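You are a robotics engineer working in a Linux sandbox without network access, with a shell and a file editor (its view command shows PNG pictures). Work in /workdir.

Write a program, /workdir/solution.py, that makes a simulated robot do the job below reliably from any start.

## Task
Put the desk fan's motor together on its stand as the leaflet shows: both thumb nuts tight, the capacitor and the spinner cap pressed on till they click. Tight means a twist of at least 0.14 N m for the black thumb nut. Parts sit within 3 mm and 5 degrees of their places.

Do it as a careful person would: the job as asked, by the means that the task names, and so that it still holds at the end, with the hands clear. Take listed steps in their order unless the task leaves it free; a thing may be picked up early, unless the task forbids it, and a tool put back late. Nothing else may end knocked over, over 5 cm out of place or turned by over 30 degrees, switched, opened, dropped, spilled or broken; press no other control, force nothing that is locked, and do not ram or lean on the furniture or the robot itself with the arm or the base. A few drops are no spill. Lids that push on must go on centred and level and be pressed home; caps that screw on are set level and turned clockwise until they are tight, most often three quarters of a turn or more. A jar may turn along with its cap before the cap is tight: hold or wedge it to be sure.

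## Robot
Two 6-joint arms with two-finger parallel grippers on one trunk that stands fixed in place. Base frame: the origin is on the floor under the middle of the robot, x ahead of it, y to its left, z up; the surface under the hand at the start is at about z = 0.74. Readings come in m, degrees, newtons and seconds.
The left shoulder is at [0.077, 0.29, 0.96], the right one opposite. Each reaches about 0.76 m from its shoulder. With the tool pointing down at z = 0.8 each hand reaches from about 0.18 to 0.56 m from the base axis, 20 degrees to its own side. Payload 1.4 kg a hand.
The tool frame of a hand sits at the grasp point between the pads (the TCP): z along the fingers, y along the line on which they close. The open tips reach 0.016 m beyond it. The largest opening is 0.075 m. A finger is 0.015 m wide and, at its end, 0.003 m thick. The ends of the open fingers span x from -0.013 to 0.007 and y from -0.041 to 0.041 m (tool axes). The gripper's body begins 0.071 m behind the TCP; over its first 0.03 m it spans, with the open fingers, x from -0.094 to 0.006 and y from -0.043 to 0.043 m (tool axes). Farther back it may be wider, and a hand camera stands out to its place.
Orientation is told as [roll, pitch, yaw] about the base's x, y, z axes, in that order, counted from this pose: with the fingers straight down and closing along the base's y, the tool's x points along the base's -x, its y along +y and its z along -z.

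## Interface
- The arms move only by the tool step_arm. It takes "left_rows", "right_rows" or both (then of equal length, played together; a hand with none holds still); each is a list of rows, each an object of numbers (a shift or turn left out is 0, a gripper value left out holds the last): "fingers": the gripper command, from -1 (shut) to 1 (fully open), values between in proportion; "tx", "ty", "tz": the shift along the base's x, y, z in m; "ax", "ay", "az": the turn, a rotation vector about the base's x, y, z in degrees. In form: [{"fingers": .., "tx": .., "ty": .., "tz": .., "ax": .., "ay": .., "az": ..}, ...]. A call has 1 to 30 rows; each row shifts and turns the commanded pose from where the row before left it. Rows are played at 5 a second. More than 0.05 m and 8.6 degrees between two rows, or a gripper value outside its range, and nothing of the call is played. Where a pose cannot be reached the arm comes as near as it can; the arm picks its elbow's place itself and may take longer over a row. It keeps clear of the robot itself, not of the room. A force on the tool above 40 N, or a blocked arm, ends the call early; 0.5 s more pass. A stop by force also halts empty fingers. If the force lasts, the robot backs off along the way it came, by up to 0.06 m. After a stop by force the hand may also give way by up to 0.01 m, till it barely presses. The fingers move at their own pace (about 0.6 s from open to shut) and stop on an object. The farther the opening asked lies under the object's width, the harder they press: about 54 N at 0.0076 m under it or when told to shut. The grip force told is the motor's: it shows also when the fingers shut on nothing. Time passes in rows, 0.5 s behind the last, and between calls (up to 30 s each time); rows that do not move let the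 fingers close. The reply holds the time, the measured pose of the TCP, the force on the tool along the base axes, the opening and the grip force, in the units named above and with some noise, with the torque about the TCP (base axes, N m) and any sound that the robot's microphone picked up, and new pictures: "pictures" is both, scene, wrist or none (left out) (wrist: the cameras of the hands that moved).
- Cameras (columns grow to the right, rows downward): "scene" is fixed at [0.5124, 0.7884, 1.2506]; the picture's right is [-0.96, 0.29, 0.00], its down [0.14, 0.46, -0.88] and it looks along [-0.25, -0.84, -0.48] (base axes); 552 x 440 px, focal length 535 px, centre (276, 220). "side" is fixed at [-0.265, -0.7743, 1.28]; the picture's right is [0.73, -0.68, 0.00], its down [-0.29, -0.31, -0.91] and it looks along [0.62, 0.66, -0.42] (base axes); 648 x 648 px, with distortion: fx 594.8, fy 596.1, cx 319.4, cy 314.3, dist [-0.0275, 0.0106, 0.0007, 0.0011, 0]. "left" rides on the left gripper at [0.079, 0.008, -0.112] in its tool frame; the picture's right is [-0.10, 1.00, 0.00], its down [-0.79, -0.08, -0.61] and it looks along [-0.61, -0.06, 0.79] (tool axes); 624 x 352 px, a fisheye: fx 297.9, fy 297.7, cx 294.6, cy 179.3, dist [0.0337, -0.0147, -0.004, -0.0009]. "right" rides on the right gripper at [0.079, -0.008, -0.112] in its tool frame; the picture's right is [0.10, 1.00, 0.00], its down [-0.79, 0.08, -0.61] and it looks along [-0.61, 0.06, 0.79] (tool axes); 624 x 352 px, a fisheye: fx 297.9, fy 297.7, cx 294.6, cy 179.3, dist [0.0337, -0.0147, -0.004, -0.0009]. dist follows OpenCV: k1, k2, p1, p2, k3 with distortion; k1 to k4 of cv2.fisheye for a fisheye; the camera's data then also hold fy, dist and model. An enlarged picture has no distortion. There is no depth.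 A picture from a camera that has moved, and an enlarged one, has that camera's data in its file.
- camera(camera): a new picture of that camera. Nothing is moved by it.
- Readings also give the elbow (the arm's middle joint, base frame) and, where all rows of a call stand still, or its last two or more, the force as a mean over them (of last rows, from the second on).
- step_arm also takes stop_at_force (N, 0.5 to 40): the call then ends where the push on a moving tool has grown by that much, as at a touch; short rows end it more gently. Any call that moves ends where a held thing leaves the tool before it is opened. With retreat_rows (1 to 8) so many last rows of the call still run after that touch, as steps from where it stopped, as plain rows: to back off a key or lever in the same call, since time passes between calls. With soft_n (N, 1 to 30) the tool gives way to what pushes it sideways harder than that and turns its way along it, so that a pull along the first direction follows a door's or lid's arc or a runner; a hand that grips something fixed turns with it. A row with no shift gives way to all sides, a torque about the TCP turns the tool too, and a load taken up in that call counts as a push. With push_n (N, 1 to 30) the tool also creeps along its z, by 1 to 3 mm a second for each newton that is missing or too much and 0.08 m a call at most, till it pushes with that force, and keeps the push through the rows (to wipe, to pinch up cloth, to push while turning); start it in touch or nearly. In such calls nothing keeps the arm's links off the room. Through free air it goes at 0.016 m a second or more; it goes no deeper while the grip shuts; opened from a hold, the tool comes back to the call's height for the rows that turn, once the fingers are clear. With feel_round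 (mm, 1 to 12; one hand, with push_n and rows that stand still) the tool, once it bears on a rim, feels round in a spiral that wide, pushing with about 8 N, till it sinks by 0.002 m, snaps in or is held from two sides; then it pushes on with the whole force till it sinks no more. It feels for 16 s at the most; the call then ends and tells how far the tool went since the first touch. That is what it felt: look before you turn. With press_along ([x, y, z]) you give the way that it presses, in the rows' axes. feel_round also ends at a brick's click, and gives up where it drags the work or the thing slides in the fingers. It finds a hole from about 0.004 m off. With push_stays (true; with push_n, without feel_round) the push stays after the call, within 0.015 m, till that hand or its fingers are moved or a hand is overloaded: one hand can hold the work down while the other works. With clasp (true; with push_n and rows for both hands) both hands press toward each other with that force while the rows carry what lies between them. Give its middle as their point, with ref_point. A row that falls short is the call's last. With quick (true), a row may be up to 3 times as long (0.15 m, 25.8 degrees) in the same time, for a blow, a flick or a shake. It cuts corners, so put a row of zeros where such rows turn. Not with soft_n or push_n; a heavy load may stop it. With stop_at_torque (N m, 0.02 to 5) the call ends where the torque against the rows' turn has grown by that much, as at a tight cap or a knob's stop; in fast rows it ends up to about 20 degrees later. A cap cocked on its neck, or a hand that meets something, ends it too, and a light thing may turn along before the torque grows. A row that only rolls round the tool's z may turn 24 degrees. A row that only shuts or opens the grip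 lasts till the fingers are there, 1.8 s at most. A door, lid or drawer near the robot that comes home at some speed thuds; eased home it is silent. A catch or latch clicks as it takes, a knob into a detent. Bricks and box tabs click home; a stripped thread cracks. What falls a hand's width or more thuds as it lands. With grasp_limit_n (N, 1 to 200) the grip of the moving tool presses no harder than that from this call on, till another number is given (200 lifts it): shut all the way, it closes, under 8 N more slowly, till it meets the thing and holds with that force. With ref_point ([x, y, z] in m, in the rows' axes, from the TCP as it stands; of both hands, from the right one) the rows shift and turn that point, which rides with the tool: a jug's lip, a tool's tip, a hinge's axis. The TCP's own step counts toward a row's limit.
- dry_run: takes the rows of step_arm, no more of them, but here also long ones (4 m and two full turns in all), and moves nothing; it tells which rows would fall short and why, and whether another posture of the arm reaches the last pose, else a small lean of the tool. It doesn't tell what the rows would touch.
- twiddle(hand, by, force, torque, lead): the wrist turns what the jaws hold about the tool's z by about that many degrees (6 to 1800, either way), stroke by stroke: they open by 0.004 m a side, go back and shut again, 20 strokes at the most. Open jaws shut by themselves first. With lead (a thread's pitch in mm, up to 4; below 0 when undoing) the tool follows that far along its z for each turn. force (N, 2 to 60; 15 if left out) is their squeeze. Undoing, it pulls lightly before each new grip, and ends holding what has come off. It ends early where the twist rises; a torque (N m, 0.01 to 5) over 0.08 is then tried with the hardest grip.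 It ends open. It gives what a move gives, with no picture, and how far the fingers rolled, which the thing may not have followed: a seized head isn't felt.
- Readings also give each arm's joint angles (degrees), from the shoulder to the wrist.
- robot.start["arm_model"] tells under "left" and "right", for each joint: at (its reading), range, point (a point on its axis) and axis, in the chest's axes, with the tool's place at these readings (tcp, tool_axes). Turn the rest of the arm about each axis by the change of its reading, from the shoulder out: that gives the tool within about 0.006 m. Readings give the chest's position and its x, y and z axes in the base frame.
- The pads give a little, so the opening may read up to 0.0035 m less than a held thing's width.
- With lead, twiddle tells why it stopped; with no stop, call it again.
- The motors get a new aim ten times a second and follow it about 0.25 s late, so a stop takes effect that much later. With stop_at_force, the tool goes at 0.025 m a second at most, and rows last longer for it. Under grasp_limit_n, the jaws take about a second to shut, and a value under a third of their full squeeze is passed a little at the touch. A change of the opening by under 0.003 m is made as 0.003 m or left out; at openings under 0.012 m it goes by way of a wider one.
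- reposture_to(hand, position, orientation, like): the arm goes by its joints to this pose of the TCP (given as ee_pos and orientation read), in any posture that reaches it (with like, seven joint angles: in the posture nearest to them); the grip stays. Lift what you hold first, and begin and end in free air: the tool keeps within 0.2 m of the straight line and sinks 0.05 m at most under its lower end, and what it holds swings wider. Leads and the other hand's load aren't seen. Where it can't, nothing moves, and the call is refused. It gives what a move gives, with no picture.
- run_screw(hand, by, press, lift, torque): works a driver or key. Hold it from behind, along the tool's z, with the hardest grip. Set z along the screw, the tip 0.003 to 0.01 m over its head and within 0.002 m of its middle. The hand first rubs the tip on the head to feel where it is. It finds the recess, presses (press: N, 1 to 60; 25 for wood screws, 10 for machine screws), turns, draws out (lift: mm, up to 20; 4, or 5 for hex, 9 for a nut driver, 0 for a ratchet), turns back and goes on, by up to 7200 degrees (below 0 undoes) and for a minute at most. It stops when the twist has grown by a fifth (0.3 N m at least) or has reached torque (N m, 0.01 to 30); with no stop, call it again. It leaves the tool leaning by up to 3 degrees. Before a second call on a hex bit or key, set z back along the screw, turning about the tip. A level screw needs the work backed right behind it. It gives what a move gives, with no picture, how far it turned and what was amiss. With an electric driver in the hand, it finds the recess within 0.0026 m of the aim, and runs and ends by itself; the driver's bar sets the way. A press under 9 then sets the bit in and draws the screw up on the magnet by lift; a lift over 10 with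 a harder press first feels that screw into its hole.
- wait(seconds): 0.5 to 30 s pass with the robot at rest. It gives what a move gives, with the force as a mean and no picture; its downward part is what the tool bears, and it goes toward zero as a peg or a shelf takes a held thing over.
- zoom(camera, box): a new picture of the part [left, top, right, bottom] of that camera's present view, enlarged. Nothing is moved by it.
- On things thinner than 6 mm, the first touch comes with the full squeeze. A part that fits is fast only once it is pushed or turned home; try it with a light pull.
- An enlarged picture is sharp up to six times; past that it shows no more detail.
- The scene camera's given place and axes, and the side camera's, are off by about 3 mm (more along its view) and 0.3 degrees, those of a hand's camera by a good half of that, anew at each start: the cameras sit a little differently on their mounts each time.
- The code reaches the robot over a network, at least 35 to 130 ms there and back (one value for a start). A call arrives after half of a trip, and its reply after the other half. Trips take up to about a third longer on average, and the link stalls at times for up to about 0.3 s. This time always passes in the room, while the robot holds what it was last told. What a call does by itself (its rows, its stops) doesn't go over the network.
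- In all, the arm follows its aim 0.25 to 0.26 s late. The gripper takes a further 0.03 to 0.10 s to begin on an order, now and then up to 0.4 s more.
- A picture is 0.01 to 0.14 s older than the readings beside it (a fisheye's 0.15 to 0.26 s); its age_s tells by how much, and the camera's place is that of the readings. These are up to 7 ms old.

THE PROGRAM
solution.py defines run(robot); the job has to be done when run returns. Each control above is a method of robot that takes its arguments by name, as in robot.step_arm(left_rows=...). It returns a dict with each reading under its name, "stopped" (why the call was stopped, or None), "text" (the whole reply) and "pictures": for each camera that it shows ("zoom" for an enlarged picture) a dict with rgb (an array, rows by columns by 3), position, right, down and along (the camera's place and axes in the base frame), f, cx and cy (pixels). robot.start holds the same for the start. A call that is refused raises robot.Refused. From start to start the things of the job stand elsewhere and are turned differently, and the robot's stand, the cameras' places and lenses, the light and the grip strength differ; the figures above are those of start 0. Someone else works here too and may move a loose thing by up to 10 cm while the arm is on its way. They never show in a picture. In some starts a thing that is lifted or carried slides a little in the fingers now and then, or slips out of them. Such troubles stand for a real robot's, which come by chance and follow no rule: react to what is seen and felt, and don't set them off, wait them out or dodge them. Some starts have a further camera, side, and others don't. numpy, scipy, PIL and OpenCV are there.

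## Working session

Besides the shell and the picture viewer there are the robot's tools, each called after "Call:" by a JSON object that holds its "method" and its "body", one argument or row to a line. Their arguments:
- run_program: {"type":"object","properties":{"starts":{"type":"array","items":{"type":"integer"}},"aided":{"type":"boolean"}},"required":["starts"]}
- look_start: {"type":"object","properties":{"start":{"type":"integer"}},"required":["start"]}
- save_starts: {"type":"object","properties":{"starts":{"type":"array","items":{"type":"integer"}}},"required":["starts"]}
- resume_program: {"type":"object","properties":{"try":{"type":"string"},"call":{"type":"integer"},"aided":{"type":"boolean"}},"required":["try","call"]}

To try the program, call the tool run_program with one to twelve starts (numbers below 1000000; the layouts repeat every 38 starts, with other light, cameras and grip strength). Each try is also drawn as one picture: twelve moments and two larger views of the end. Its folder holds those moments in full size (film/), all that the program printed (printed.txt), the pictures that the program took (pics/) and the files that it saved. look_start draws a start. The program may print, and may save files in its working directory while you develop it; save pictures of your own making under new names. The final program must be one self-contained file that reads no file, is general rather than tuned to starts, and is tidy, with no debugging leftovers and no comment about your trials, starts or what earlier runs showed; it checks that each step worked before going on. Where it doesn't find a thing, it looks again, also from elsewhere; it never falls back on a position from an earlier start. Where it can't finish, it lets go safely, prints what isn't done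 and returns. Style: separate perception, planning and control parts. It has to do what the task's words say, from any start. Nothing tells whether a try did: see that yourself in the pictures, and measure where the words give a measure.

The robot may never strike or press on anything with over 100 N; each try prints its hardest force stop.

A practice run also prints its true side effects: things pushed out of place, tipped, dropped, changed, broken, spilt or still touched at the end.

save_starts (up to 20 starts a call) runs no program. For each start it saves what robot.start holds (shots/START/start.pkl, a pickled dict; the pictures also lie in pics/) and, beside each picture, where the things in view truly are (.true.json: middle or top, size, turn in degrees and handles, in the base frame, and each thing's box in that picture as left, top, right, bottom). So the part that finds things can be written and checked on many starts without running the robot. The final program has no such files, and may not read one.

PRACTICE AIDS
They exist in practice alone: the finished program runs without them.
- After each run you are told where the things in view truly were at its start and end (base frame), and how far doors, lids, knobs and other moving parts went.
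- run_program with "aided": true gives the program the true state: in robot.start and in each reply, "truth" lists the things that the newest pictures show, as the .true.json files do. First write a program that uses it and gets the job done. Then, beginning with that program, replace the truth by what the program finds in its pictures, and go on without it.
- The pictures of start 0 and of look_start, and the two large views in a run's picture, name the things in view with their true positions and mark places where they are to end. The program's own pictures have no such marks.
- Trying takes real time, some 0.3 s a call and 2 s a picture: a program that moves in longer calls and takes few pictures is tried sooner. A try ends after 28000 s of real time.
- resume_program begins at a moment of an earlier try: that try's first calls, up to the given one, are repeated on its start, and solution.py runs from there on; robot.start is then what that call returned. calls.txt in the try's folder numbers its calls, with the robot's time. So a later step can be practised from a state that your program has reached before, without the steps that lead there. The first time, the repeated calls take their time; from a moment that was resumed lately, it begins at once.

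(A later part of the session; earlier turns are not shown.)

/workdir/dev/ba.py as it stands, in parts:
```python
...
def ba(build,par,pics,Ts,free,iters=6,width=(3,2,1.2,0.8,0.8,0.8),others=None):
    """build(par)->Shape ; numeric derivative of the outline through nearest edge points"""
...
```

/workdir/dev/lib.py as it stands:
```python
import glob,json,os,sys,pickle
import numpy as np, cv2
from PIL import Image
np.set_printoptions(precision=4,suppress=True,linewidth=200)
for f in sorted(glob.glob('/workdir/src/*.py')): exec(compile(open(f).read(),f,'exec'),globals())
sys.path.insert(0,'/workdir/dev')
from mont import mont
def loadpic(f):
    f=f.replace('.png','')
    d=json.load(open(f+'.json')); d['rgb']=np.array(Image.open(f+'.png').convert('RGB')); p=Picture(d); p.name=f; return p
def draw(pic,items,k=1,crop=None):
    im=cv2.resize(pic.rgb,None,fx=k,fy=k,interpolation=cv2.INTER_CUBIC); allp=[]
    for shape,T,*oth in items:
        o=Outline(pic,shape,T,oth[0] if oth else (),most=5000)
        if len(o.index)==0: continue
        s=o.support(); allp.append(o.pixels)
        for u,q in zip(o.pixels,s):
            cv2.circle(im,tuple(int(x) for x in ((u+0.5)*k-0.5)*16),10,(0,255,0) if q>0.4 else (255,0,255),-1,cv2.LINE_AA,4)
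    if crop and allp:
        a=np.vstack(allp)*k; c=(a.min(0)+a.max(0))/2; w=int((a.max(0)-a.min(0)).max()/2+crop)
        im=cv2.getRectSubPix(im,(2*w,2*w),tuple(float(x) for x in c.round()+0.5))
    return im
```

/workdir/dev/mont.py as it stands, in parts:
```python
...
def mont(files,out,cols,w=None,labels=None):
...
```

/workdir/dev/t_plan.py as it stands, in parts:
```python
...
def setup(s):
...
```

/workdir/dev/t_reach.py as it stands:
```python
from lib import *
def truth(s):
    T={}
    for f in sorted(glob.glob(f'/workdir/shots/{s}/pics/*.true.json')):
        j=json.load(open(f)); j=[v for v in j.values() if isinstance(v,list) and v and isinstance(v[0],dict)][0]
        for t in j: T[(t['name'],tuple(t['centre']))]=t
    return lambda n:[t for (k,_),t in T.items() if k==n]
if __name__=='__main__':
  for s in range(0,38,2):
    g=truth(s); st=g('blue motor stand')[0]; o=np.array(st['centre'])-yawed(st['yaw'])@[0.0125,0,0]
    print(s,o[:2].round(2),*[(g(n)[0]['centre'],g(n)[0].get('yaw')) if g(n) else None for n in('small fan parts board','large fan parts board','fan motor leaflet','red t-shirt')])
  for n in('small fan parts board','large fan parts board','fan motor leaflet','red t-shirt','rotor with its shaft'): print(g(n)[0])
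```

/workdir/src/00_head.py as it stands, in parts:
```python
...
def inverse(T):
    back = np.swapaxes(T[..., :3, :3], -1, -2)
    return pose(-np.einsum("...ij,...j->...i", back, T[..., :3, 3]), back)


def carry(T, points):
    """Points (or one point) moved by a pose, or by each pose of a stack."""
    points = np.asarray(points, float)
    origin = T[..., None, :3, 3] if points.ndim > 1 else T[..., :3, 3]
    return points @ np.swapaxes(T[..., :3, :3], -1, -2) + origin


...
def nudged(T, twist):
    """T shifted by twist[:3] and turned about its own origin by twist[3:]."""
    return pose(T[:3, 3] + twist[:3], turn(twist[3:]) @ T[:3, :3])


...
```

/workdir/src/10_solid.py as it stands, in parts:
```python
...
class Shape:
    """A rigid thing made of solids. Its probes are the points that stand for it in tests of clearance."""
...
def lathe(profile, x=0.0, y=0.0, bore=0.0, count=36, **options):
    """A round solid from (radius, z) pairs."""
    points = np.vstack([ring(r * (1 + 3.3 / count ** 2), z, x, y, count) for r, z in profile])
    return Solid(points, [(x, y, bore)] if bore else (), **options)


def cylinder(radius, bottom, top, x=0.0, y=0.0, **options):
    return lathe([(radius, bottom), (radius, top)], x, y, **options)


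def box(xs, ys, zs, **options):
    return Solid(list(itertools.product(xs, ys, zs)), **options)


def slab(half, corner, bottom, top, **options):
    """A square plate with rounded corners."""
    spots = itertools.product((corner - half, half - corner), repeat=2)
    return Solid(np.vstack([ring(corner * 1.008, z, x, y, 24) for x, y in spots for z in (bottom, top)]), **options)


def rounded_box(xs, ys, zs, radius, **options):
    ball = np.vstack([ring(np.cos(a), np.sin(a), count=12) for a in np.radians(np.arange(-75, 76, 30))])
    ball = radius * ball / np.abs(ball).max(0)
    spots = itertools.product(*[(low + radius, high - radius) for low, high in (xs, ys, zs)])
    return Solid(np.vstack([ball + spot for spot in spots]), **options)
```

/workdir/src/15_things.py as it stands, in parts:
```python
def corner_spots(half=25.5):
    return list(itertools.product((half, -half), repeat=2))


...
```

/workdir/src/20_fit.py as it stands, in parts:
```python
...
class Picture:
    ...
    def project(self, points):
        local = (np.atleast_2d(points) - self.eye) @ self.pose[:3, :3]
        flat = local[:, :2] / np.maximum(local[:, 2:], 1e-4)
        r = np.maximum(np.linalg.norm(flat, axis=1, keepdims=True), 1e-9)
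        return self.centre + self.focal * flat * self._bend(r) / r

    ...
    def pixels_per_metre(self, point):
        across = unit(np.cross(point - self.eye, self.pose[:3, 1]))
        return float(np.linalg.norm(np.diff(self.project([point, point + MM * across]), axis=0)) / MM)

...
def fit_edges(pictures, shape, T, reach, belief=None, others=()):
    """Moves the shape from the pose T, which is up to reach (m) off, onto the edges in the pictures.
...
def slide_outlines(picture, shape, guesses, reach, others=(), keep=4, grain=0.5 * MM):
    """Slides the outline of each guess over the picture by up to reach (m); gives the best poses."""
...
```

```bash
cd /workdir && grep -vE "step [lr]" runs/016_start31/dev.txt | cut -c1-190 | sed -E 's/ sd \[.*\] t/ t/' | sed -n 1,140p
```

```text
[18 30] identify bush [('0.92', 1), ('0.84', 1), ('0.81', 1), ('0.74', 1), ('0.46', 13), ('0.41', 72), ('0.37', 99), ('0.34', 60)] t 1.7
[18 30] identified bush [431.29 324.23 756.09] 0.054573395158292216
[18 30] TRUE bush [0.429, 0.322, 0.756] yaw 159.0 tilt 0 [0.748, 0.764]
[20 39] match bush score 0.91 share 1.00 inn [ 0.29  1.05  0.96  0.02 -0.52 -7.49] t 0.7
[21 41]      glide [  0.24   1.56 -12.62] -> [-0.39  0.15  1.4  -0.07  0.17 -0.21] lag [-0.17  0.65  0.41 -0.46  0.3  -0.07] 
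[22 42]      glide [  0.41  -0.14 -19.4 ] -> [-1.21  0.05  0.89 -0.08  0.03  0.03] lag [ 0.01  0.81  0.03 -0.14  0.31  0.27] 
[23 43]      glide [ 1.21 -0.05 -0.89] -> [-0.19  0.04 -0.8  -0.07  0.44  0.06] lag [ 0.01  0.23  0.17 -0.45  0.31 -0.01] 
[24 44] grasp bush 1.4656269225317133 0.054573395158292216 [ 0.98  0.   22.44]
[25 46]      glide [ 0.  0. 40.] -> [-0.23 -0.04 -1.73  0.02  0.41 -0.06] lag [-0.04 -0.99  0.04 -0.07  0.01  0.04] 
[26 46] match bush score 0.81 share 0.72 inn [-0.04  0.26 -0.   -0.07 -0.25 -0.03] t 0.3
[28 51] match stand score 0.74 share 0.80 inn [ 0.56  0.78  0.14 -0.03  0.06  0.01] t 1.3
[29 51] match bush score 0.79 share 0.79 inn [-0.03  0.01  0.06  0.05 -0.02 -2.41] t 0.3
[29 51] OFFSET bush after look [-1.03 -3.95 25.56] mouth 5 tilt 0.32 spin -0.20 goal [3.49 2.  ]
[30 55]      glide [  3.49   2.   -17.55] -> [ 0.55  1.69 -0.09 -0.01 -0.04  0.1 ] lag [-0.03  0.74 -0.08  0.04 -0.03 -0.17] 
[31 56]      glide [-0.55 -1.69  0.09] -> [-0.29  1.57 -0.93  0.11  0.14  0.14] lag [ 0.29  0.63 -0.55  0.3  -0.04  0.25] 
[32 57]      glide [ 0.29 -1.57  0.93] -> [-0.01 -0.06 -0.    0.09 -0.06 -0.06] lag [ 0.15 -0.04 -0.26  0.2  -0.09  0.02] 
[32 57] OFFSET bush before sink [ 0.03 -0.01  8.  ] mouth 5 tilt 0.11 spin -0.06 goal [0.01 0.06]
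[33 58]      glide [ 0.01  0.06 -5.5 ] -> [ 0.88 -0.83  3.14 -0.15 -0.32 -0.04] lag [ 0.05  1.24  0.5  -0.55 -0.16 -0.  ] 1.0
[33 58] OFFSET bush before stir [1.33 0.14 5.64] mouth 5 tilt 0.35 spin -0.04 goal [-0.88  0.83]
[34 65] OFFSET bush after stir [-0.67 -0.29  1.96] mouth 5 tilt 0.15 spin 0.04 goal [ 0.61 -0.29]
[34 65] OFFSET bush after sink [-0.67 -0.29  1.96] mouth 5 tilt 0.15 spin 0.04 goal [ 0.61 -0.29]
[35 66] OFFSET bush relaxed [-0.42 -0.42  2.17] mouth 5 tilt 0.12 spin 0.06 goal [ 0.57 -0.06]
[37 68]      glide [ 0.  0. 20.] -> [-0.36  0.24 -1.76 -0.01 -0.1   0.01] lag [-0.01 -0.46 -0.9   0.73 -0.03 -0.01] 
[38 68] match stand score 0.73 share 0.84 inn [ 0.37 -1.03  3.08 -0.16 -0.25 -0.13] t 0.3
[39 68] match bush score 0.91 share 0.78 inn [-1.41  0.78 -1.48 -0.08  0.38 -0.42] t 0.3
[39 68] OFFSET bush released [-1.11 -0.27 -2.01] mouth 5 tilt 0.18 spin 0.00 goal [ 1.18 -1.37]
[39 68] TRUE bush [0.438, 0.046, 0.766] yaw -165.0 tilt 0 [0.758, 0.774]
[39 68] TRUE stand [0.446, 0.037, 0.783] yaw -47.0 tilt 0 [0.74, 0.826]
[39 68] CHECKPOINT after_bush call 39
[42 75] identify stator [('0.90', 0), ('0.90', 0), ('0.90', 0), ('0.90', 0), ('0.90', 0), ('0.74', 1), ('0.43', 5), ('0.35', 12)] t 2.3
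[42 75] identified stator [ 335.33 -134.73  765.08] 0.08665966257513662
[42 75] TRUE stator [0.335, -0.134, 0.765] yaw 160.0 tilt 0 [0.748, 0.782]
[44 82] match stator score 0.90 share 1.00 inn [-0.49  0.38  0.25  0.08  0.07  0.15] t 0.3
[45 84]      glide [  3.1    5.85 -11.16] -> [ 0.15 -1.03  0.23 -0.07  0.09 -0.09] lag [ 0.3   0.64 -0.29 -0.3  -0.    0.27] 
[46 86]      glide [  1.47   5.41 -17.62] -> [-0.39 -1.8  -0.28 -0.13  0.22  0.03] lag [ 0.37  0.61  0.3  -0.35  0.27  0.43] 
[47 87]      glide [0.39 1.8  0.28] -> [ 0.68 -0.13  0.25  0.14 -0.19  0.06] lag [ 0.27  0.08 -0.08  0.    0.04  0.35] 
[48 88] grasp stator 0.8374356589764356 14.998154800944295 [ 3.31  0.   17.92]
[49 90]      glide [ 0.  0. 40.] -> [-1.82 -0.83 -2.79 -0.24  0.5   0.07] lag [ 0.05 -1.4  -0.74 -0.01  0.04  0.04] 
[50 90] match stator score 0.87 share 1.00 inn [ 0.23  0.88 -0.04  0.09  0.04 -0.18] t 1.1
[52 94] match stand score 0.74 share 0.74 inn [-1.55  0.84  3.04  0.17 -0.17 -0.1 ] t 1.8
[53 94] match stator score 0.83 share 1.00 inn [ 0.01 -0.02  0.01 -0.02  0.04  0.03] t 0.3
[53 94] OFFSET stator after look [ 0.71 -1.27 57.59] mouth 50 tilt 0.80 spin 0.42 goal [0.25 1.23]
[54 97]      glide [ 0.24  1.23 -4.62] -> [ 0.13 -1.   -3.38 -0.44  0.38  0.07] lag [ 0.25 -1.95  0.51 -0.82  0.22  0.36] 
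[55 98]      glide [-0.13  1.    3.38] -> [-0.08 -0.9  -3.88 -0.44  0.38  0.07] lag [ 0.23 -1.97  0.43 -0.75 -0.02  0.35] 
[56 99]      glide [0.08 0.9  3.88] -> [ 0.18 -0.66 -4.18 -0.38  0.31 -0.12] lag [ 0.04 -2.    0.38 -0.61 -0.06  0.21] 
[57 100]      glide [-0.18  0.66  4.18] -> [-0.02 -0.45 -4.17 -0.3   0.37 -0.08] lag [ 0.05 -2.04  0.4  -0.62 -0.21 -0.04] 
[57 100] OFFSET stator before sink [ 0.31 -0.47 48.81] mouth 50 tilt 0.48 spin -0.08 goal [0.02 0.45]
[58 101]      glide [ 0.02  0.45 -4.02] -> [-0.49 -0.92 -5.22 -0.04  0.08 -0.08] lag [ 0.05 -1.1  -1.    0.81  0.02 -0.04] 1.0
[59 103]      glide [  0.49   0.92 -14.  ] -> [-0.27 -1.14 -3.15 -0.37  0.31 -0.13] lag [ 0.02 -0.08  0.53 -0.59 -0.08 -0.06] 1.0
[60 104]      glide [  0.27   1.14 -14.02] -> [-0.83 -0.79 -2.34 -0.04  0.08 -0.1 ] lag [ 0.01  0.51 -0.45  0.2  -0.22 -0.1 ] 1.0
[61 105]      glide [ 0.83  0.79 -7.08] -> [-1.05 -0.64  1.38 -0.04 -0.06 -0.03] lag [-0.05  0.91 -0.36 -0.19 -0.08 -0.32] 1.0
[61 105] OFFSET stator after sink [-0.22 -1.2   0.38] mouth 50 tilt 0.07 spin -0.03 goal [1.05 0.64]
[62 106] OFFSET stator relaxed [-0.36 -1.2   0.58] mouth 50 tilt 0.07 spin -0.13 goal [1.15 0.53]
[64 110]      glide [ 0.  0. 65.] -> [ 1.62  1.48  2.09  0.06 -0.21  0.09] lag [-0.01 -1.19  0.71 -0.37 -0.06  0.06] 
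[65 110] match stand score 0.77 share 0.60 inn [-1.05  0.21 -0.14 -0.14  0.02  0.12] t 0.3
[66 110] match stator score 0.83 share 0.94 inn [-1.31 -0.81  0.98  0.09 -0.08  0.04] t 1.0
[66 110] OFFSET stator released [-0.28 -1.09  0.55] mouth 50 tilt 0.14 spin 0.03 goal [2.57 1.56]
[66 110] TRUE stator [0.436, 0.046, 0.786] yaw 133.0 tilt 0 [0.769, 0.803]
[66 110] TRUE stand [0.446, 0.037, 0.783] yaw -47.0 tilt 0 [0.74, 0.826]
[66 110] CHECKPOINT after_stator call 66
[69 118] identify rotor [('0.67', 1), ('0.53', 3), ('0.30', 22), ('0.27', 9), ('0.26', 22), ('0.24', 21), ('0.23', 11), ('0.20', 18)] t 4.0
[69 118] identified rotor [512.23 326.26 800.77] 0.34323097069670333
[69 118] TRUE rotor [0.51, 0.324, 0.804] yaw -87.0 tilt 0 [0.752, 0.857]
[71 129] match rotor score 0.68 share 1.00 inn [-1.8   0.46 -0.12  0.27  0.23  2.99] t 1.5
[73 132] match rotor score 0.65 share 1.00 inn [-0.18 -0.34  0.81  0.02  0.09 -8.11] t 1.1
[74 134]      glide [ 1.   -1.13 -7.37] -> [ 0.37 -0.21  2.45 -0.02 -0.05  0.03] lag [ 0.02  0.64  0.68 -0.56  0.23  0.24] 
[75 136]      glide [  1.13   0.17 -20.38] -> [ 0.22 -0.19  0.5  -0.03 -0.24 -0.01] lag [0.11 0.81 0.04 0.07 0.03 0.  ] 
[76 137] grasp rotor 0.07795320583928969 4.717220609609086 [ 6.81  0.   66.09]
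[77 139]      glide [ 0.  0. 40.] -> [-1.33  0.13 -6.41  0.01  0.59  0.1 ] lag [ 0.02 -1.38 -0.84  0.73 -0.06 -0.05] 
[78 139] match rotor score 0.67 share 0.93 inn [-0.75  0.35 -0.35  0.21  0.36 -1.18] t 1.3
[80 144] match stand score 0.79 share 0.44 inn [ 0.91  0.23 -0.82 -0.15  0.08  0.14] t 0.4
[81 144] match bush score 0.30 share 0.43 inn [-0.3   1.08 -1.01  0.04 -0.69 -0.04] t 0.4
[82 144] match rotor score 0.67 share 0.92 inn [-0.08  0.06  0.17 -0.03 -0.    0.05] t 0.4
[82 144] OFFSET rotor after look [-2.4  -1.47 43.8 ] mouth 27 tilt 0.51 spin -0.34 goal [2.3  0.17]
[83 147]      glide [  2.3    0.16 -13.8 ] -> [-1.27  1.68  0.3   0.51  0.03 -0.12] lag [-0.22  0.47 -0.14 -0.15 -0.6   0.09] 
[84 148]      glide [ 1.27 -1.68 -0.3 ] -> [ 0.39  0.42  0.09 -0.12 -0.04  0.13] lag [-0.09  0.39 -0.6   0.11 -0.25  0.26] 
[84 148] OFFSET rotor before sink [-1.01  0.25 30.09] mouth 27 tilt 0.13 spin 0.13 goal [-0.39 -0.42]
[85 149]      glide [-0.39 -0.42 -5.59] -> [-1.49  1.25 -5.28  0.14  0.37  0.08] lag [ 0.24  0.5  -0.72  0.56  0.34 -0.02] 1.0
[86 150]      glide [  2.43  -1.89 -13.99] -> [-0.74  0.68 -1.91  0.12  0.16  0.08] lag [ 0.2   0.55 -0.04  0.01  0.23 -0.06] 1.0
[87 151]      glide [ 0.74 -0.68 -4.32] -> [-0.65  0.59  2.42  0.12  0.16  0.08] lag [ 0.02  0.75  0.59 -0.81 -0.02 -0.06] 1.0
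[87 151] OFFSET rotor after sink [-1.1  -0.12  1.42] mouth 27 tilt 0.20 spin 0.08 goal [ 0.65 -0.59]
[88 152] OFFSET rotor relaxed [-0.98 -0.47  1.71] mouth 27 tilt 0.21 spin 0.02 goal [ 0.77 -0.36]
[90 155]      glide [ 0.  0. 42.] -> [-0.   -0.06 -1.    0.    0.   -0.07] lag [ 0.13 -0.64 -0.45  0.36  0.    0.05] 
[91 155] match stand score 0.78 share 0.46 inn [-0.44 -0.98 -0.18 -0.08  0.02 -0.2 ] t 0.3
[92 155] match rotor score 0.70 share 0.73 inn [-0.86  0.96  2.29  0.21  0.23  0.99] t 1.1
[92 155] OFFSET rotor released [-0.91  0.05  1.86] mouth 27 tilt 0.26 spin 0.00 goal [ 0.87 -1.18]
[92 155] TRUE rotor [0.437, 0.047, 0.814] yaw -117.0 tilt 0 [0.762, 0.867]
[92 155] TRUE stand [0.446, 0.037, 0.783] yaw -47.0 tilt 0 [0.74, 0.826]
[92 155] CHECKPOINT after_rotor call 92
[94 160] identify collar [('0.96', 0), ('0.96', 0), ('0.95', 0), ('0.67', 65), ('0.67', 65), ('0.49', 89), ('0.48', 18), ('0.45', 90)] t 1.7
[94 160] identified collar [524.34 267.89 745.61] 0.015528885523581693
[94 160] TRUE collar [0.521, 0.268, 0.753] yaw -105.0 tilt 0 [0.748, 0.759]
[94 160] SETBACK no grasp
[96 179]      glide [ 0.  0. 80.] -> [ 0.23 -0.02 -3.36 -0.09  0.2  -0.  ] lag [ 0.02  0.44 -0.59  0.51  0.08  0.02] 
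[99 181] identify collar [('0.96', 0), ('0.96', 0), ('0.95', 0), ('0.65', 64), ('0.65', 64), ('0.47', 18), ('0.37', 90), ('0.35', 89)] t 1.8
[99 181] identified collar [524.19 266.76 745.6 ] 0.02357950831673394
[99 181] TRUE collar [0.521, 0.268, 0.753] yaw -105.0 tilt 0 [0.748, 0.759]
[99 181] SETBACK no grasp
[101 203]      glide [ 0.  0. 80.] -> [-1.05  0.37 -3.84  0.02  0.29 -0.03] lag [ 0.05  0.66 -1.11  0.71  0.01  0.05] 
[104 204] identify collar [('0.96', 0), ('0.96', 0), ('0.95', 0), ('0.65', 64), ('0.65', 65), ('0.47', 19), ('0.45', 91), ('0.35', 90)] t 1.7
[104 204] identified collar [524.08 267.16 745.6 ] 0.01478027828125618
[104 204] TRUE collar [0.521, 0.268, 0.753] yaw -105.0 tilt 0 [0.748, 0.759]
[104 204] SETBACK no grasp
[106 226]      glide [ 0.  0. 80.] -> [ 0.29  0.3  -1.   -0.   -0.    0.02] lag [ 0.02  0.58 -0.49  0.36  0.    0.02] 
[107 226] Traceback (most recent call last):
  File "solution.py", line 1665, in run
    try: body(robot)
         ~~~~^^^^^^^
  File "solution.py", line 1676, in run
    s = fetch(job, arm, one(kind), kind.seats[0], short=short, guide=guide and one(guide))
  File "<string>", line 11, in fetch
UnboundLocalError: cannot access local variable 'g' where it is not associated with a value
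```

```bash
cd /workdir && export OMP_NUM_THREADS=1 && cat > dev/m4.py <<'E'
from t_plan import *
from ba import ba
w=setup(31); ch=w.hands[0].chain
T=inverse(ch.tool); print('roll axis in tool',carry(T,ch.points[5])*1000,T[:3,:3]@ch.axes[5],'wrist',ch.wrist*1000, np.degrees(ch.limits))
def stand(p):
    solids = [rounded_box((p['x0'], p['x1']), (-p['y'], p['y']), (p['z0'], 14), 2.7), slab(p['s'], 4.7, 14, p['z1']),
              cylinder(p['R'], p['z1'], p['z2'], bore=p['b'], count=48)]
    solids += [cylinder(5.15, p['z1'], p['z3'], x, y) for x, y in corner_spots(p['h'])]
    tip = [(2.4 * np.cos(a), p['z4']-2.4 + 2.4 * np.sin(a)) for a in np.radians([0, 20, 40, 60, 80])]
    for s in (1, -1):
        solids += [lathe([(2.4, p['z3'])] + tip, p['h'] * s, p['h'] * s, count=24),
                   box((29.4 * s, 31.1 * s), (-21, 21), (p['z1'], p['z5'])),
                   box((-21, 21), (29.4 * s, 31.1 * s), (p['z1'], p['z5'])),
                   box((p['c']-10.8, p['c']+10.8), (19 * s, 21.85 * s), (14, p['z6'])),
                   box((p['c']-10.8, p['c']-7.9), (9.1 * s, 19 * s), (14, p['z6'])),
                   box((p['c']+7.9, p['c']+10.8), (9.1 * s, 19 * s), (14, p['z6']))]
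    return Shape(solids)
p=dict(x0=-60,x1=85,y=55,z0=2,s=31,z1=17.4,R=12,z2=25,b=7.9,z3=37,h=25.5,z4=87,z5=23.5,c=60.2,z6=20.7)
sh=stand(p); pics=[];Ts=[]
for run,s in(('014_start31',31),('014_start12',12),('011_start0',0),('011_start6',6)):
    w=setup(s)
    for f in sorted(glob.glob(f'/workdir/runs/{run}/pics/*zoom*.png'))[:4]:
        q=loadpic(f); T0=w.stand.pose
        c=q.project(carry(T0,sh.centre))[0]
        if np.linalg.norm(c-q.size/2)>200 or q.pixels_per_metre(T0[:3,3])>5000: continue
        best=max((fit_edges([q],sh,T,.004) for T in slide_outlines(q,sh,[nudged(T0,np.r_[0,0,dz,np.random.randn(3)*.03]) for dz in(-.01,0,.01) for _ in range(5)],.03,keep=3,grain=.001)),key=lambda f:f.score)
        print(f[-40:],round(best.score,2),round(best.share,2))
        if best.score>.62: pics.append(q);Ts.append(best.pose)
p,Ts=ba(stand,p,pics,Ts,[k for k in p if k not in('h',)],iters=4,width=(2,1.2,.8))
mont([draw(q,[(stand(p),T)],2,20) for q,T in list(zip(pics,Ts))[:2]],'v/a.png',2,800)
E
python3 dev/m4.py
```

```text
roll axis in tool [ -43.9345    0.004  -131.022 ] [ 0.  0. -1.] wrist [ -43.9278   -0.0422 -166.3378] [[-148.  173.]
 [ -88.  118.]
 [   2.  175.]
 [ -88.   88.]
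 [   2.  178.]
 [-118.  118.]]
rkdir/runs/014_start31/pics/006_zoom.png 0.55 1.0
rkdir/runs/014_start31/pics/010_zoom.png 0.73 0.99
rkdir/runs/014_start31/pics/016_zoom.png 0.78 1.0
rkdir/runs/014_start31/pics/020_zoom.png 0.78 1.0
rkdir/runs/014_start12/pics/006_zoom.png 0.28 1.0
rkdir/runs/014_start12/pics/010_zoom.png 0.75 1.0
rkdir/runs/014_start12/pics/016_zoom.png 0.77 1.0
rkdir/runs/014_start12/pics/020_zoom.png 0.76 0.89
orkdir/runs/011_start0/pics/009_zoom.png 0.62 1.0
orkdir/runs/011_start0/pics/013_zoom.png 0.73 1.0
orkdir/runs/011_start6/pics/003_zoom.png 0.66 1.0
orkdir/runs/011_start6/pics/009_zoom.png 0.69 1.0
orkdir/runs/011_start6/pics/013_zoom.png 0.71 0.99
x0=-59.83(0.03) x1=84.84(0.04) y=54.76(0.02) z0=1.89(0.10) s=30.96(0.02) z1=17.44(0.04) R=11.96(0.02) z2=24.85(0.05) b=7.87(0.02) z3=36.94(0.06) z4=86.84(0.11) z5=23.46(0.04) c=60.20(0.02) z6=20.66(0.04)
```

View /workdir/v/a.png

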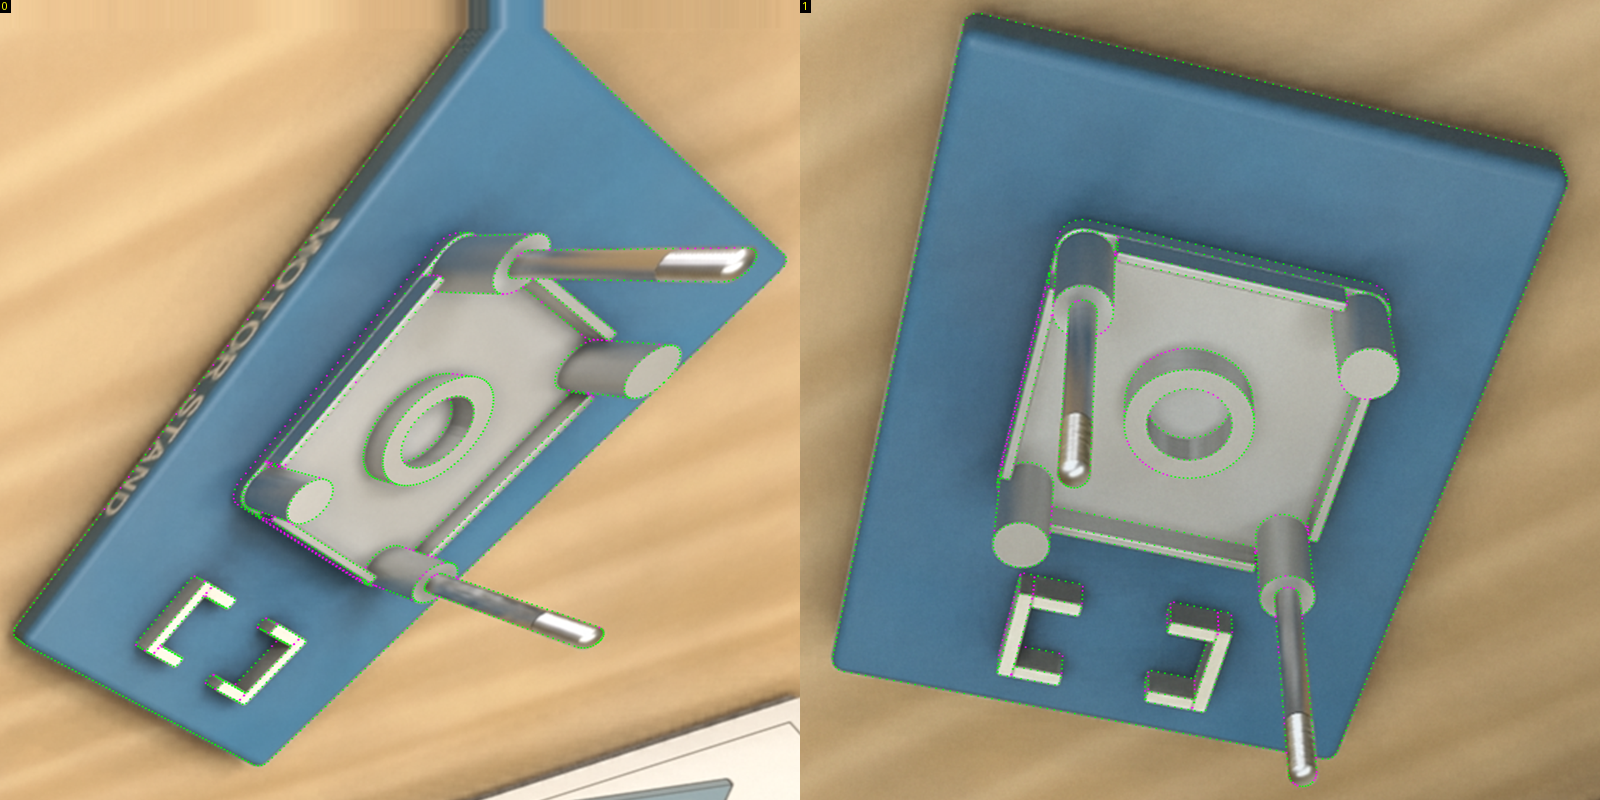

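```bash
cd /workdir && ls && wc -l src/*.py dev/*.py && cat mk.sh && cat src/00_head.py src/10_solid.py
```

```text
dev
mk.sh
pics
runs
shots
solution.py
src
start0
v
   131 src/00_head.py
   144 src/10_solid.py
   131 src/15_things.py
   209 src/20_fit.py
   140 src/30_kin.py
   146 src/35_world.py
   131 src/40_eyes.py
   220 src/50_plan.py
   138 src/60_arm.py
    69 src/65_seat.py
    64 src/70_job.py
    34 dev/ba.py
    67 dev/base.py
    26 dev/cal1.py
    44 dev/cal2.py
    40 dev/cal3.py
    40 dev/cal4.py
    22 dev/e1.py
    34 dev/e2.py
    61 dev/e3.py
    41 dev/e4.py
    17 dev/err0.py
    18 dev/fric2.py
   123 dev/harness.py
    21 dev/ins.py
    19 dev/kin0.py
    22 dev/lib.py
    28 dev/m2.py
    30 dev/m3.py
    30 dev/m4.py
    48 dev/m_blade.py
    22 dev/m_cap.py
    54 dev/m_finger.py
    28 dev/m_finger0.py
    29 dev/m_finger2.py
    30 dev/m_parts.py
    28 dev/m_stand.py
     9 dev/m_stand2.py
    17 dev/mont.py
     6 dev/p1.py
     9 dev/showlog.py
     7 dev/summ.py
    15 dev/summ2.py
    12 dev/t_cal.py
    14 dev/t_ekf.py
    22 dev/t_kin.py
    11 dev/t_kp.py
    22 dev/t_plan.py
    12 dev/t_reach.py
    11 dev/t_scale.py
    11 dev/t_show.py
     8 dev/t_show2.py
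     8 dev/t_tab.py
    34 dev/tri.py
    23 dev/x1.py
    16 dev/x2.py
     9 dev/x3.py
    33 dev/x4.py
    18 dev/x5.py
    25 dev/x6.py
  2831 total
#!/bin/bash
cd /workdir; rm -f solution.py
for f in src/*.py; do cat $f >> solution.py; printf '\n\n' >> solution.py; done
if [ -n "$1" ]; then cat dev/harness.py dev/$1.py >> solution.py; else truncate -s -2 solution.py; fi
python3 -m py_compile solution.py && rm -rf __pycache__ && wc -l solution.py
"""Puts the desk fan's motor together on its stand, in the order of the leaflet.

The parts of the program, from top to bottom:
  geometry    rotations and rigid poses (4 x 4 matrices, metres)
  shapes      the stand, the parts and the hand as convex solids with round holes
  perception  finds the parts by colour and fits their shapes to the edges in the pictures
  arm model   kinematics, and the error of the readings as learnt from the pictures
  planning    chooses views, grasps and paths that are in reach and clear
  control     moves the arms and takes the pictures
  the job     the steps of the leaflet, each checked before the next
"""
import functools
import itertools

import cv2
import numpy as np
from scipy.spatial import ConvexHull
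from scipy.spatial.transform import Rotation

MM = 0.001
UP = np.array([0.0, 0.0, 1.0])


# ======================================================================================
# Geometry
# ======================================================================================

def unit(v):
    v = np.asarray(v, float)
    return v / np.maximum(np.linalg.norm(v, axis=-1, keepdims=True), 1e-12)


def turn(vector):
    """Rotation matrix of a rotation vector in radians."""
    return cv2.Rodrigues(np.asarray(vector, float).reshape(3, 1))[0]


def turns(axis, radians):
    """Rotation matrices about one unit axis, for an array of angles."""
    cross = np.cross(np.eye(3), axis)
    radians = np.asarray(radians, float)[..., None, None]
    return np.eye(3) + np.sin(radians) * cross + (1 - np.cos(radians)) * (cross @ cross)


def turn_vector(rotation):
    return Rotation.from_matrix(rotation).as_rotvec()


def about(axis, degrees):
    return turn(unit(axis) * np.radians(degrees))


def yawed(degrees):
    return about(UP, degrees)


def swing(a, b):
    """The smallest rotation that takes direction a to direction b."""
    a, b = unit(a), unit(b)
    axis = np.cross(a, b)
    if np.linalg.norm(axis) < 1e-9:
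        axis = np.cross(a, np.eye(3)[np.argmin(np.abs(a))])
    return about(axis, angle_between(a, b))


def angle_between(a, b):
    return float(np.degrees(np.arccos(np.clip(unit(a) @ unit(b), -1, 1))))


def heading(v):
    return float(np.degrees(np.arctan2(v[1], v[0])))


def wrap(degrees, period=360.0):
    return (degrees + period / 2) % period - period / 2


def pose(position=(0, 0, 0), rotation=None):
    """One pose, or a stack of them."""
    position, rotation = np.asarray(position, float), np.eye(3) if rotation is None else np.asarray(rotation)
    out = np.zeros(np.broadcast_shapes(position.shape[:-1], rotation.shape[:-2]) + (4, 4))
    out[..., :3, :3], out[..., :3, 3], out[..., 3, 3] = rotation, position, 1
    return out


def inverse(T):
    back = np.swapaxes(T[..., :3, :3], -1, -2)
    return pose(-np.einsum("...ij,...j->...i", back, T[..., :3, 3]), back)


def carry(T, points):
    """Points (or one point) moved by a pose, or by each pose of a stack."""
    points = np.asarray(points, float)
    origin = T[..., None, :3, 3] if points.ndim > 1 else T[..., :3, 3]
    return points @ np.swapaxes(T[..., :3, :3], -1, -2) + origin


def shifted(T, shift):
    return pose(T[..., :3, 3] + shift, T[..., :3, :3])


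def nudged(T, twist):
    """T shifted by twist[:3] and turned about its own origin by twist[3:]."""
    return pose(T[:3, 3] + twist[:3], turn(twist[3:]) @ T[:3, :3])


def twist_between(A, B):
    """The twist with nudged(A, twist) == B."""
    return np.r_[B[:3, 3] - A[:3, 3], turn_vector(B[:3, :3] @ A[:3, :3].T)]


def lever(offset):
    """Turns a twist into that of a point at this offset."""
    return np.block([[np.eye(3), np.cross(offset, np.eye(3))], [np.zeros((3, 3)), np.eye(3)]])


def both(rotation):
    """Rotates both halves of a twist."""
    return np.kron(np.eye(2), rotation)


def doubt_of(shift, tilt, spin=None, frame=np.eye(3)):
    """Covariance of a twist that is known to within shift (m), tilt and spin (degrees)."""
    angles = np.broadcast_to(tilt, 2).tolist() + [tilt if spin is None else spin]
    return both(frame) @ np.diag(np.r_[np.broadcast_to(shift, 3), np.radians(angles)] ** 2) @ both(frame).T


def tilt_of(T):
    return angle_between(T[:3, 2], UP)


# ======================================================================================
# Shapes
# ======================================================================================

class Solid:
    """A convex body, given by points in mm, with round holes (x, y, radius) along z.

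    It keeps points on its edges with the normals of the two faces that meet there. An edge
    shows in a picture where it is sharp or where it lies on the outline. A solid of weight 0
    only hides what is behind it. A sheet has no edges but the line through its points.
    """

    def __init__(self, points, holes=(), weight=1.0, spacing=1.5, sheet=False):
        points = np.asarray(points, float) * MM
        hull = ConvexHull(points)
        self.corners = points[hull.vertices]
        self.planes = hull.equations[np.unique(hull.equations.round(6) + 0.0, axis=0, return_index=True)[1]]
        self.holes = np.array(holes, float).reshape(-1, 3) * MM
        self.centre = (points.min(0) + points.max(0)) / 2
        self.half = points.max(0) - self.centre
        self.radius = np.linalg.norm(points - self.centre, axis=1).max()
        normals = hull.equations[:, :3]
        lines = []
        for face, (triangle, neighbours) in enumerate(zip(hull.simplices, hull.neighbors)):
            for k, other in enumerate(neighbours):
                if other > face and normals[face] @ normals[other] < 1 - 1e-8:
                    lines.append((points[triangle[k - 1]], points[triangle[k - 2]], normals[face], normals[other]))
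        if sheet:
            lines = [(a, b, UP, -UP) for a, b in zip(points, points[1:])]
        for x, y, r in self.holes:
            count = int(np.clip(r / MM * 6, 20, 60))
            for side, z in ((1, points[:, 2].max()), (-1, points[:, 2].min())):
                rim = ring(r * (1 + 3.3 / count ** 2), z, x, y, count)
                for a, b in zip(rim, np.roll(rim, 1, axis=0)):
                    lines.append((a, b, side * UP, unit([x, y, z] - (a + b) / 2)))
        rows = []
        for a, b, first, second in lines:
            length = np.linalg.norm(b - a)
            count = int(np.ceil(length / (spacing * MM)))
            rows += [np.r_[a + (b - a) * (k + 0.5) / count, (b - a) / length, first, second, weight * length / count]
                     for k in range(count)]
        self.edges = np.array(rows).reshape(-1, 13)

    def blocks(self, points, eye):
        """Whether the body stands between each point and the eye."""
        rays = eye - points
        lengths = np.linalg.norm(rays, axis=1)
        rays = rays / lengths[:, None]
        result = np.zeros(len(points), bool)
        near = np.flatnonzero(np.linalg.norm(np.cross(self.centre - points, rays), axis=1) < self.radius)
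        if len(near) == 0:
            return result
        start, rays = points[near], rays[near]
        slope = rays @ self.planes[:, :3].T
        height = start @ self.planes[:, :3].T + self.planes[:, 3] + 0.08 * MM
        reach = -height / np.where(np.abs(slope) < 1e-9, 1e-9, slope)
        enter = np.maximum(np.where(slope < -1e-9, reach, -np.inf).max(1), 0.0)
        leave = np.minimum(np.where(slope >= -1e-9, reach, np.inf).min(1), lengths[near])
        hit = leave > enter
        leave = np.where(hit, leave, enter)
        for x, y, r in self.holes:
            ends = [np.linalg.norm((start + rays * t[:, None])[:, :2] - (x, y), axis=1) for t in (enter, leave)]
            hit &= np.maximum(*ends) > r + 0.08 * MM
        result[near] = hit
        return result

    def distance(self, points):
        """A lower bound of each point's distance from the body; negative inside."""
        return (points @ self.planes[:, :3].T + self.planes[:, 3]).max(1)


class Shape:
    """A rigid thing made of solids. Its probes are the points that stand for it in tests of clearance."""

    def __init__(self, solids, probe_spacing=3 * MM):
        self.solids = list(solids)
        self.corners = np.vstack([s.corners for s in self.solids])
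        self.centre = (self.corners.min(0) + self.corners.max(0)) / 2
        self.radius = np.linalg.norm(self.corners - self.centre, axis=1).max()
        self.hull = self.corners[ConvexHull(self.corners).vertices]
        edges = np.vstack([s.edges for s in self.solids])
        self.probes = edges[np.unique(np.round(edges[:, :3] / probe_spacing), axis=0, return_index=True)[1], :3]
        edges = edges[edges[:, 12] > 0]
        self.points, self.tangents = edges[:, 0:3], edges[:, 3:6]
        self.first, self.second, self.lengths = edges[:, 6:9], edges[:, 9:12], edges[:, 12]
        self.sharp = np.einsum("ij,ij->i", self.first, self.second) < 0.75

    def blocks(self, points, eye):
        hidden = np.zeros(len(points), bool)
        for solid in self.solids:
            free = np.flatnonzero(~hidden)
            hidden[free] = solid.blocks(points[free], eye)
        return hidden

    def distance(self, points, most):
        """Each point's distance from the shape, as far as it is less than most."""
        result = np.full(len(points), most)
        near = np.flatnonzero(np.linalg.norm(points - self.centre, axis=1) < self.radius + most)
        for solid in self.solids if len(near) else []:
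            index = near[np.all(np.abs(points[near] - solid.centre) < solid.half + most, axis=1)]
            result[index] = np.minimum(result[index], solid.distance(points[index]))
        return result

    def edges_seen_from(self, eye):
        """Indices of the edge points that show from the eye (given in the shape's own frame)."""
        rays = eye - self.points
        first = np.einsum("ij,ij->i", rays, self.first) > 0
        second = np.einsum("ij,ij->i", rays, self.second) > 0
        index = np.flatnonzero((first != second) | (self.sharp & first))
        return index[~self.blocks(self.points[index], eye)]


def ring(radius, z, x=0.0, y=0.0, count=36):
    angles = (np.arange(count) + 0.5) * 2 * np.pi / count
    return np.c_[x + radius * np.cos(angles), y + radius * np.sin(angles), np.full(count, z)]


def lathe(profile, x=0.0, y=0.0, bore=0.0, count=36, **options):
    """A round solid from (radius, z) pairs."""
    points = np.vstack([ring(r * (1 + 3.3 / count ** 2), z, x, y, count) for r, z in profile])
    return Solid(points, [(x, y, bore)] if bore else (), **options)


def cylinder(radius, bottom, top, x=0.0, y=0.0, **options):
    return lathe([(radius, bottom), (radius, top)], x, y, **options)


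def box(xs, ys, zs, **options):
    return Solid(list(itertools.product(xs, ys, zs)), **options)


def slab(half, corner, bottom, top, **options):
    """A square plate with rounded corners."""
    spots = itertools.product((corner - half, half - corner), repeat=2)
    return Solid(np.vstack([ring(corner * 1.008, z, x, y, 24) for x, y in spots for z in (bottom, top)]), **options)


def rounded_box(xs, ys, zs, radius, **options):
    ball = np.vstack([ring(np.cos(a), np.sin(a), count=12) for a in np.radians(np.arange(-75, 76, 30))])
    ball = radius * ball / np.abs(ball).max(0)
    spots = itertools.product(*[(low + radius, high - radius) for low, high in (xs, ys, zs)])
    return Solid(np.vstack([ball + spot for spot in spots]), **options)
```

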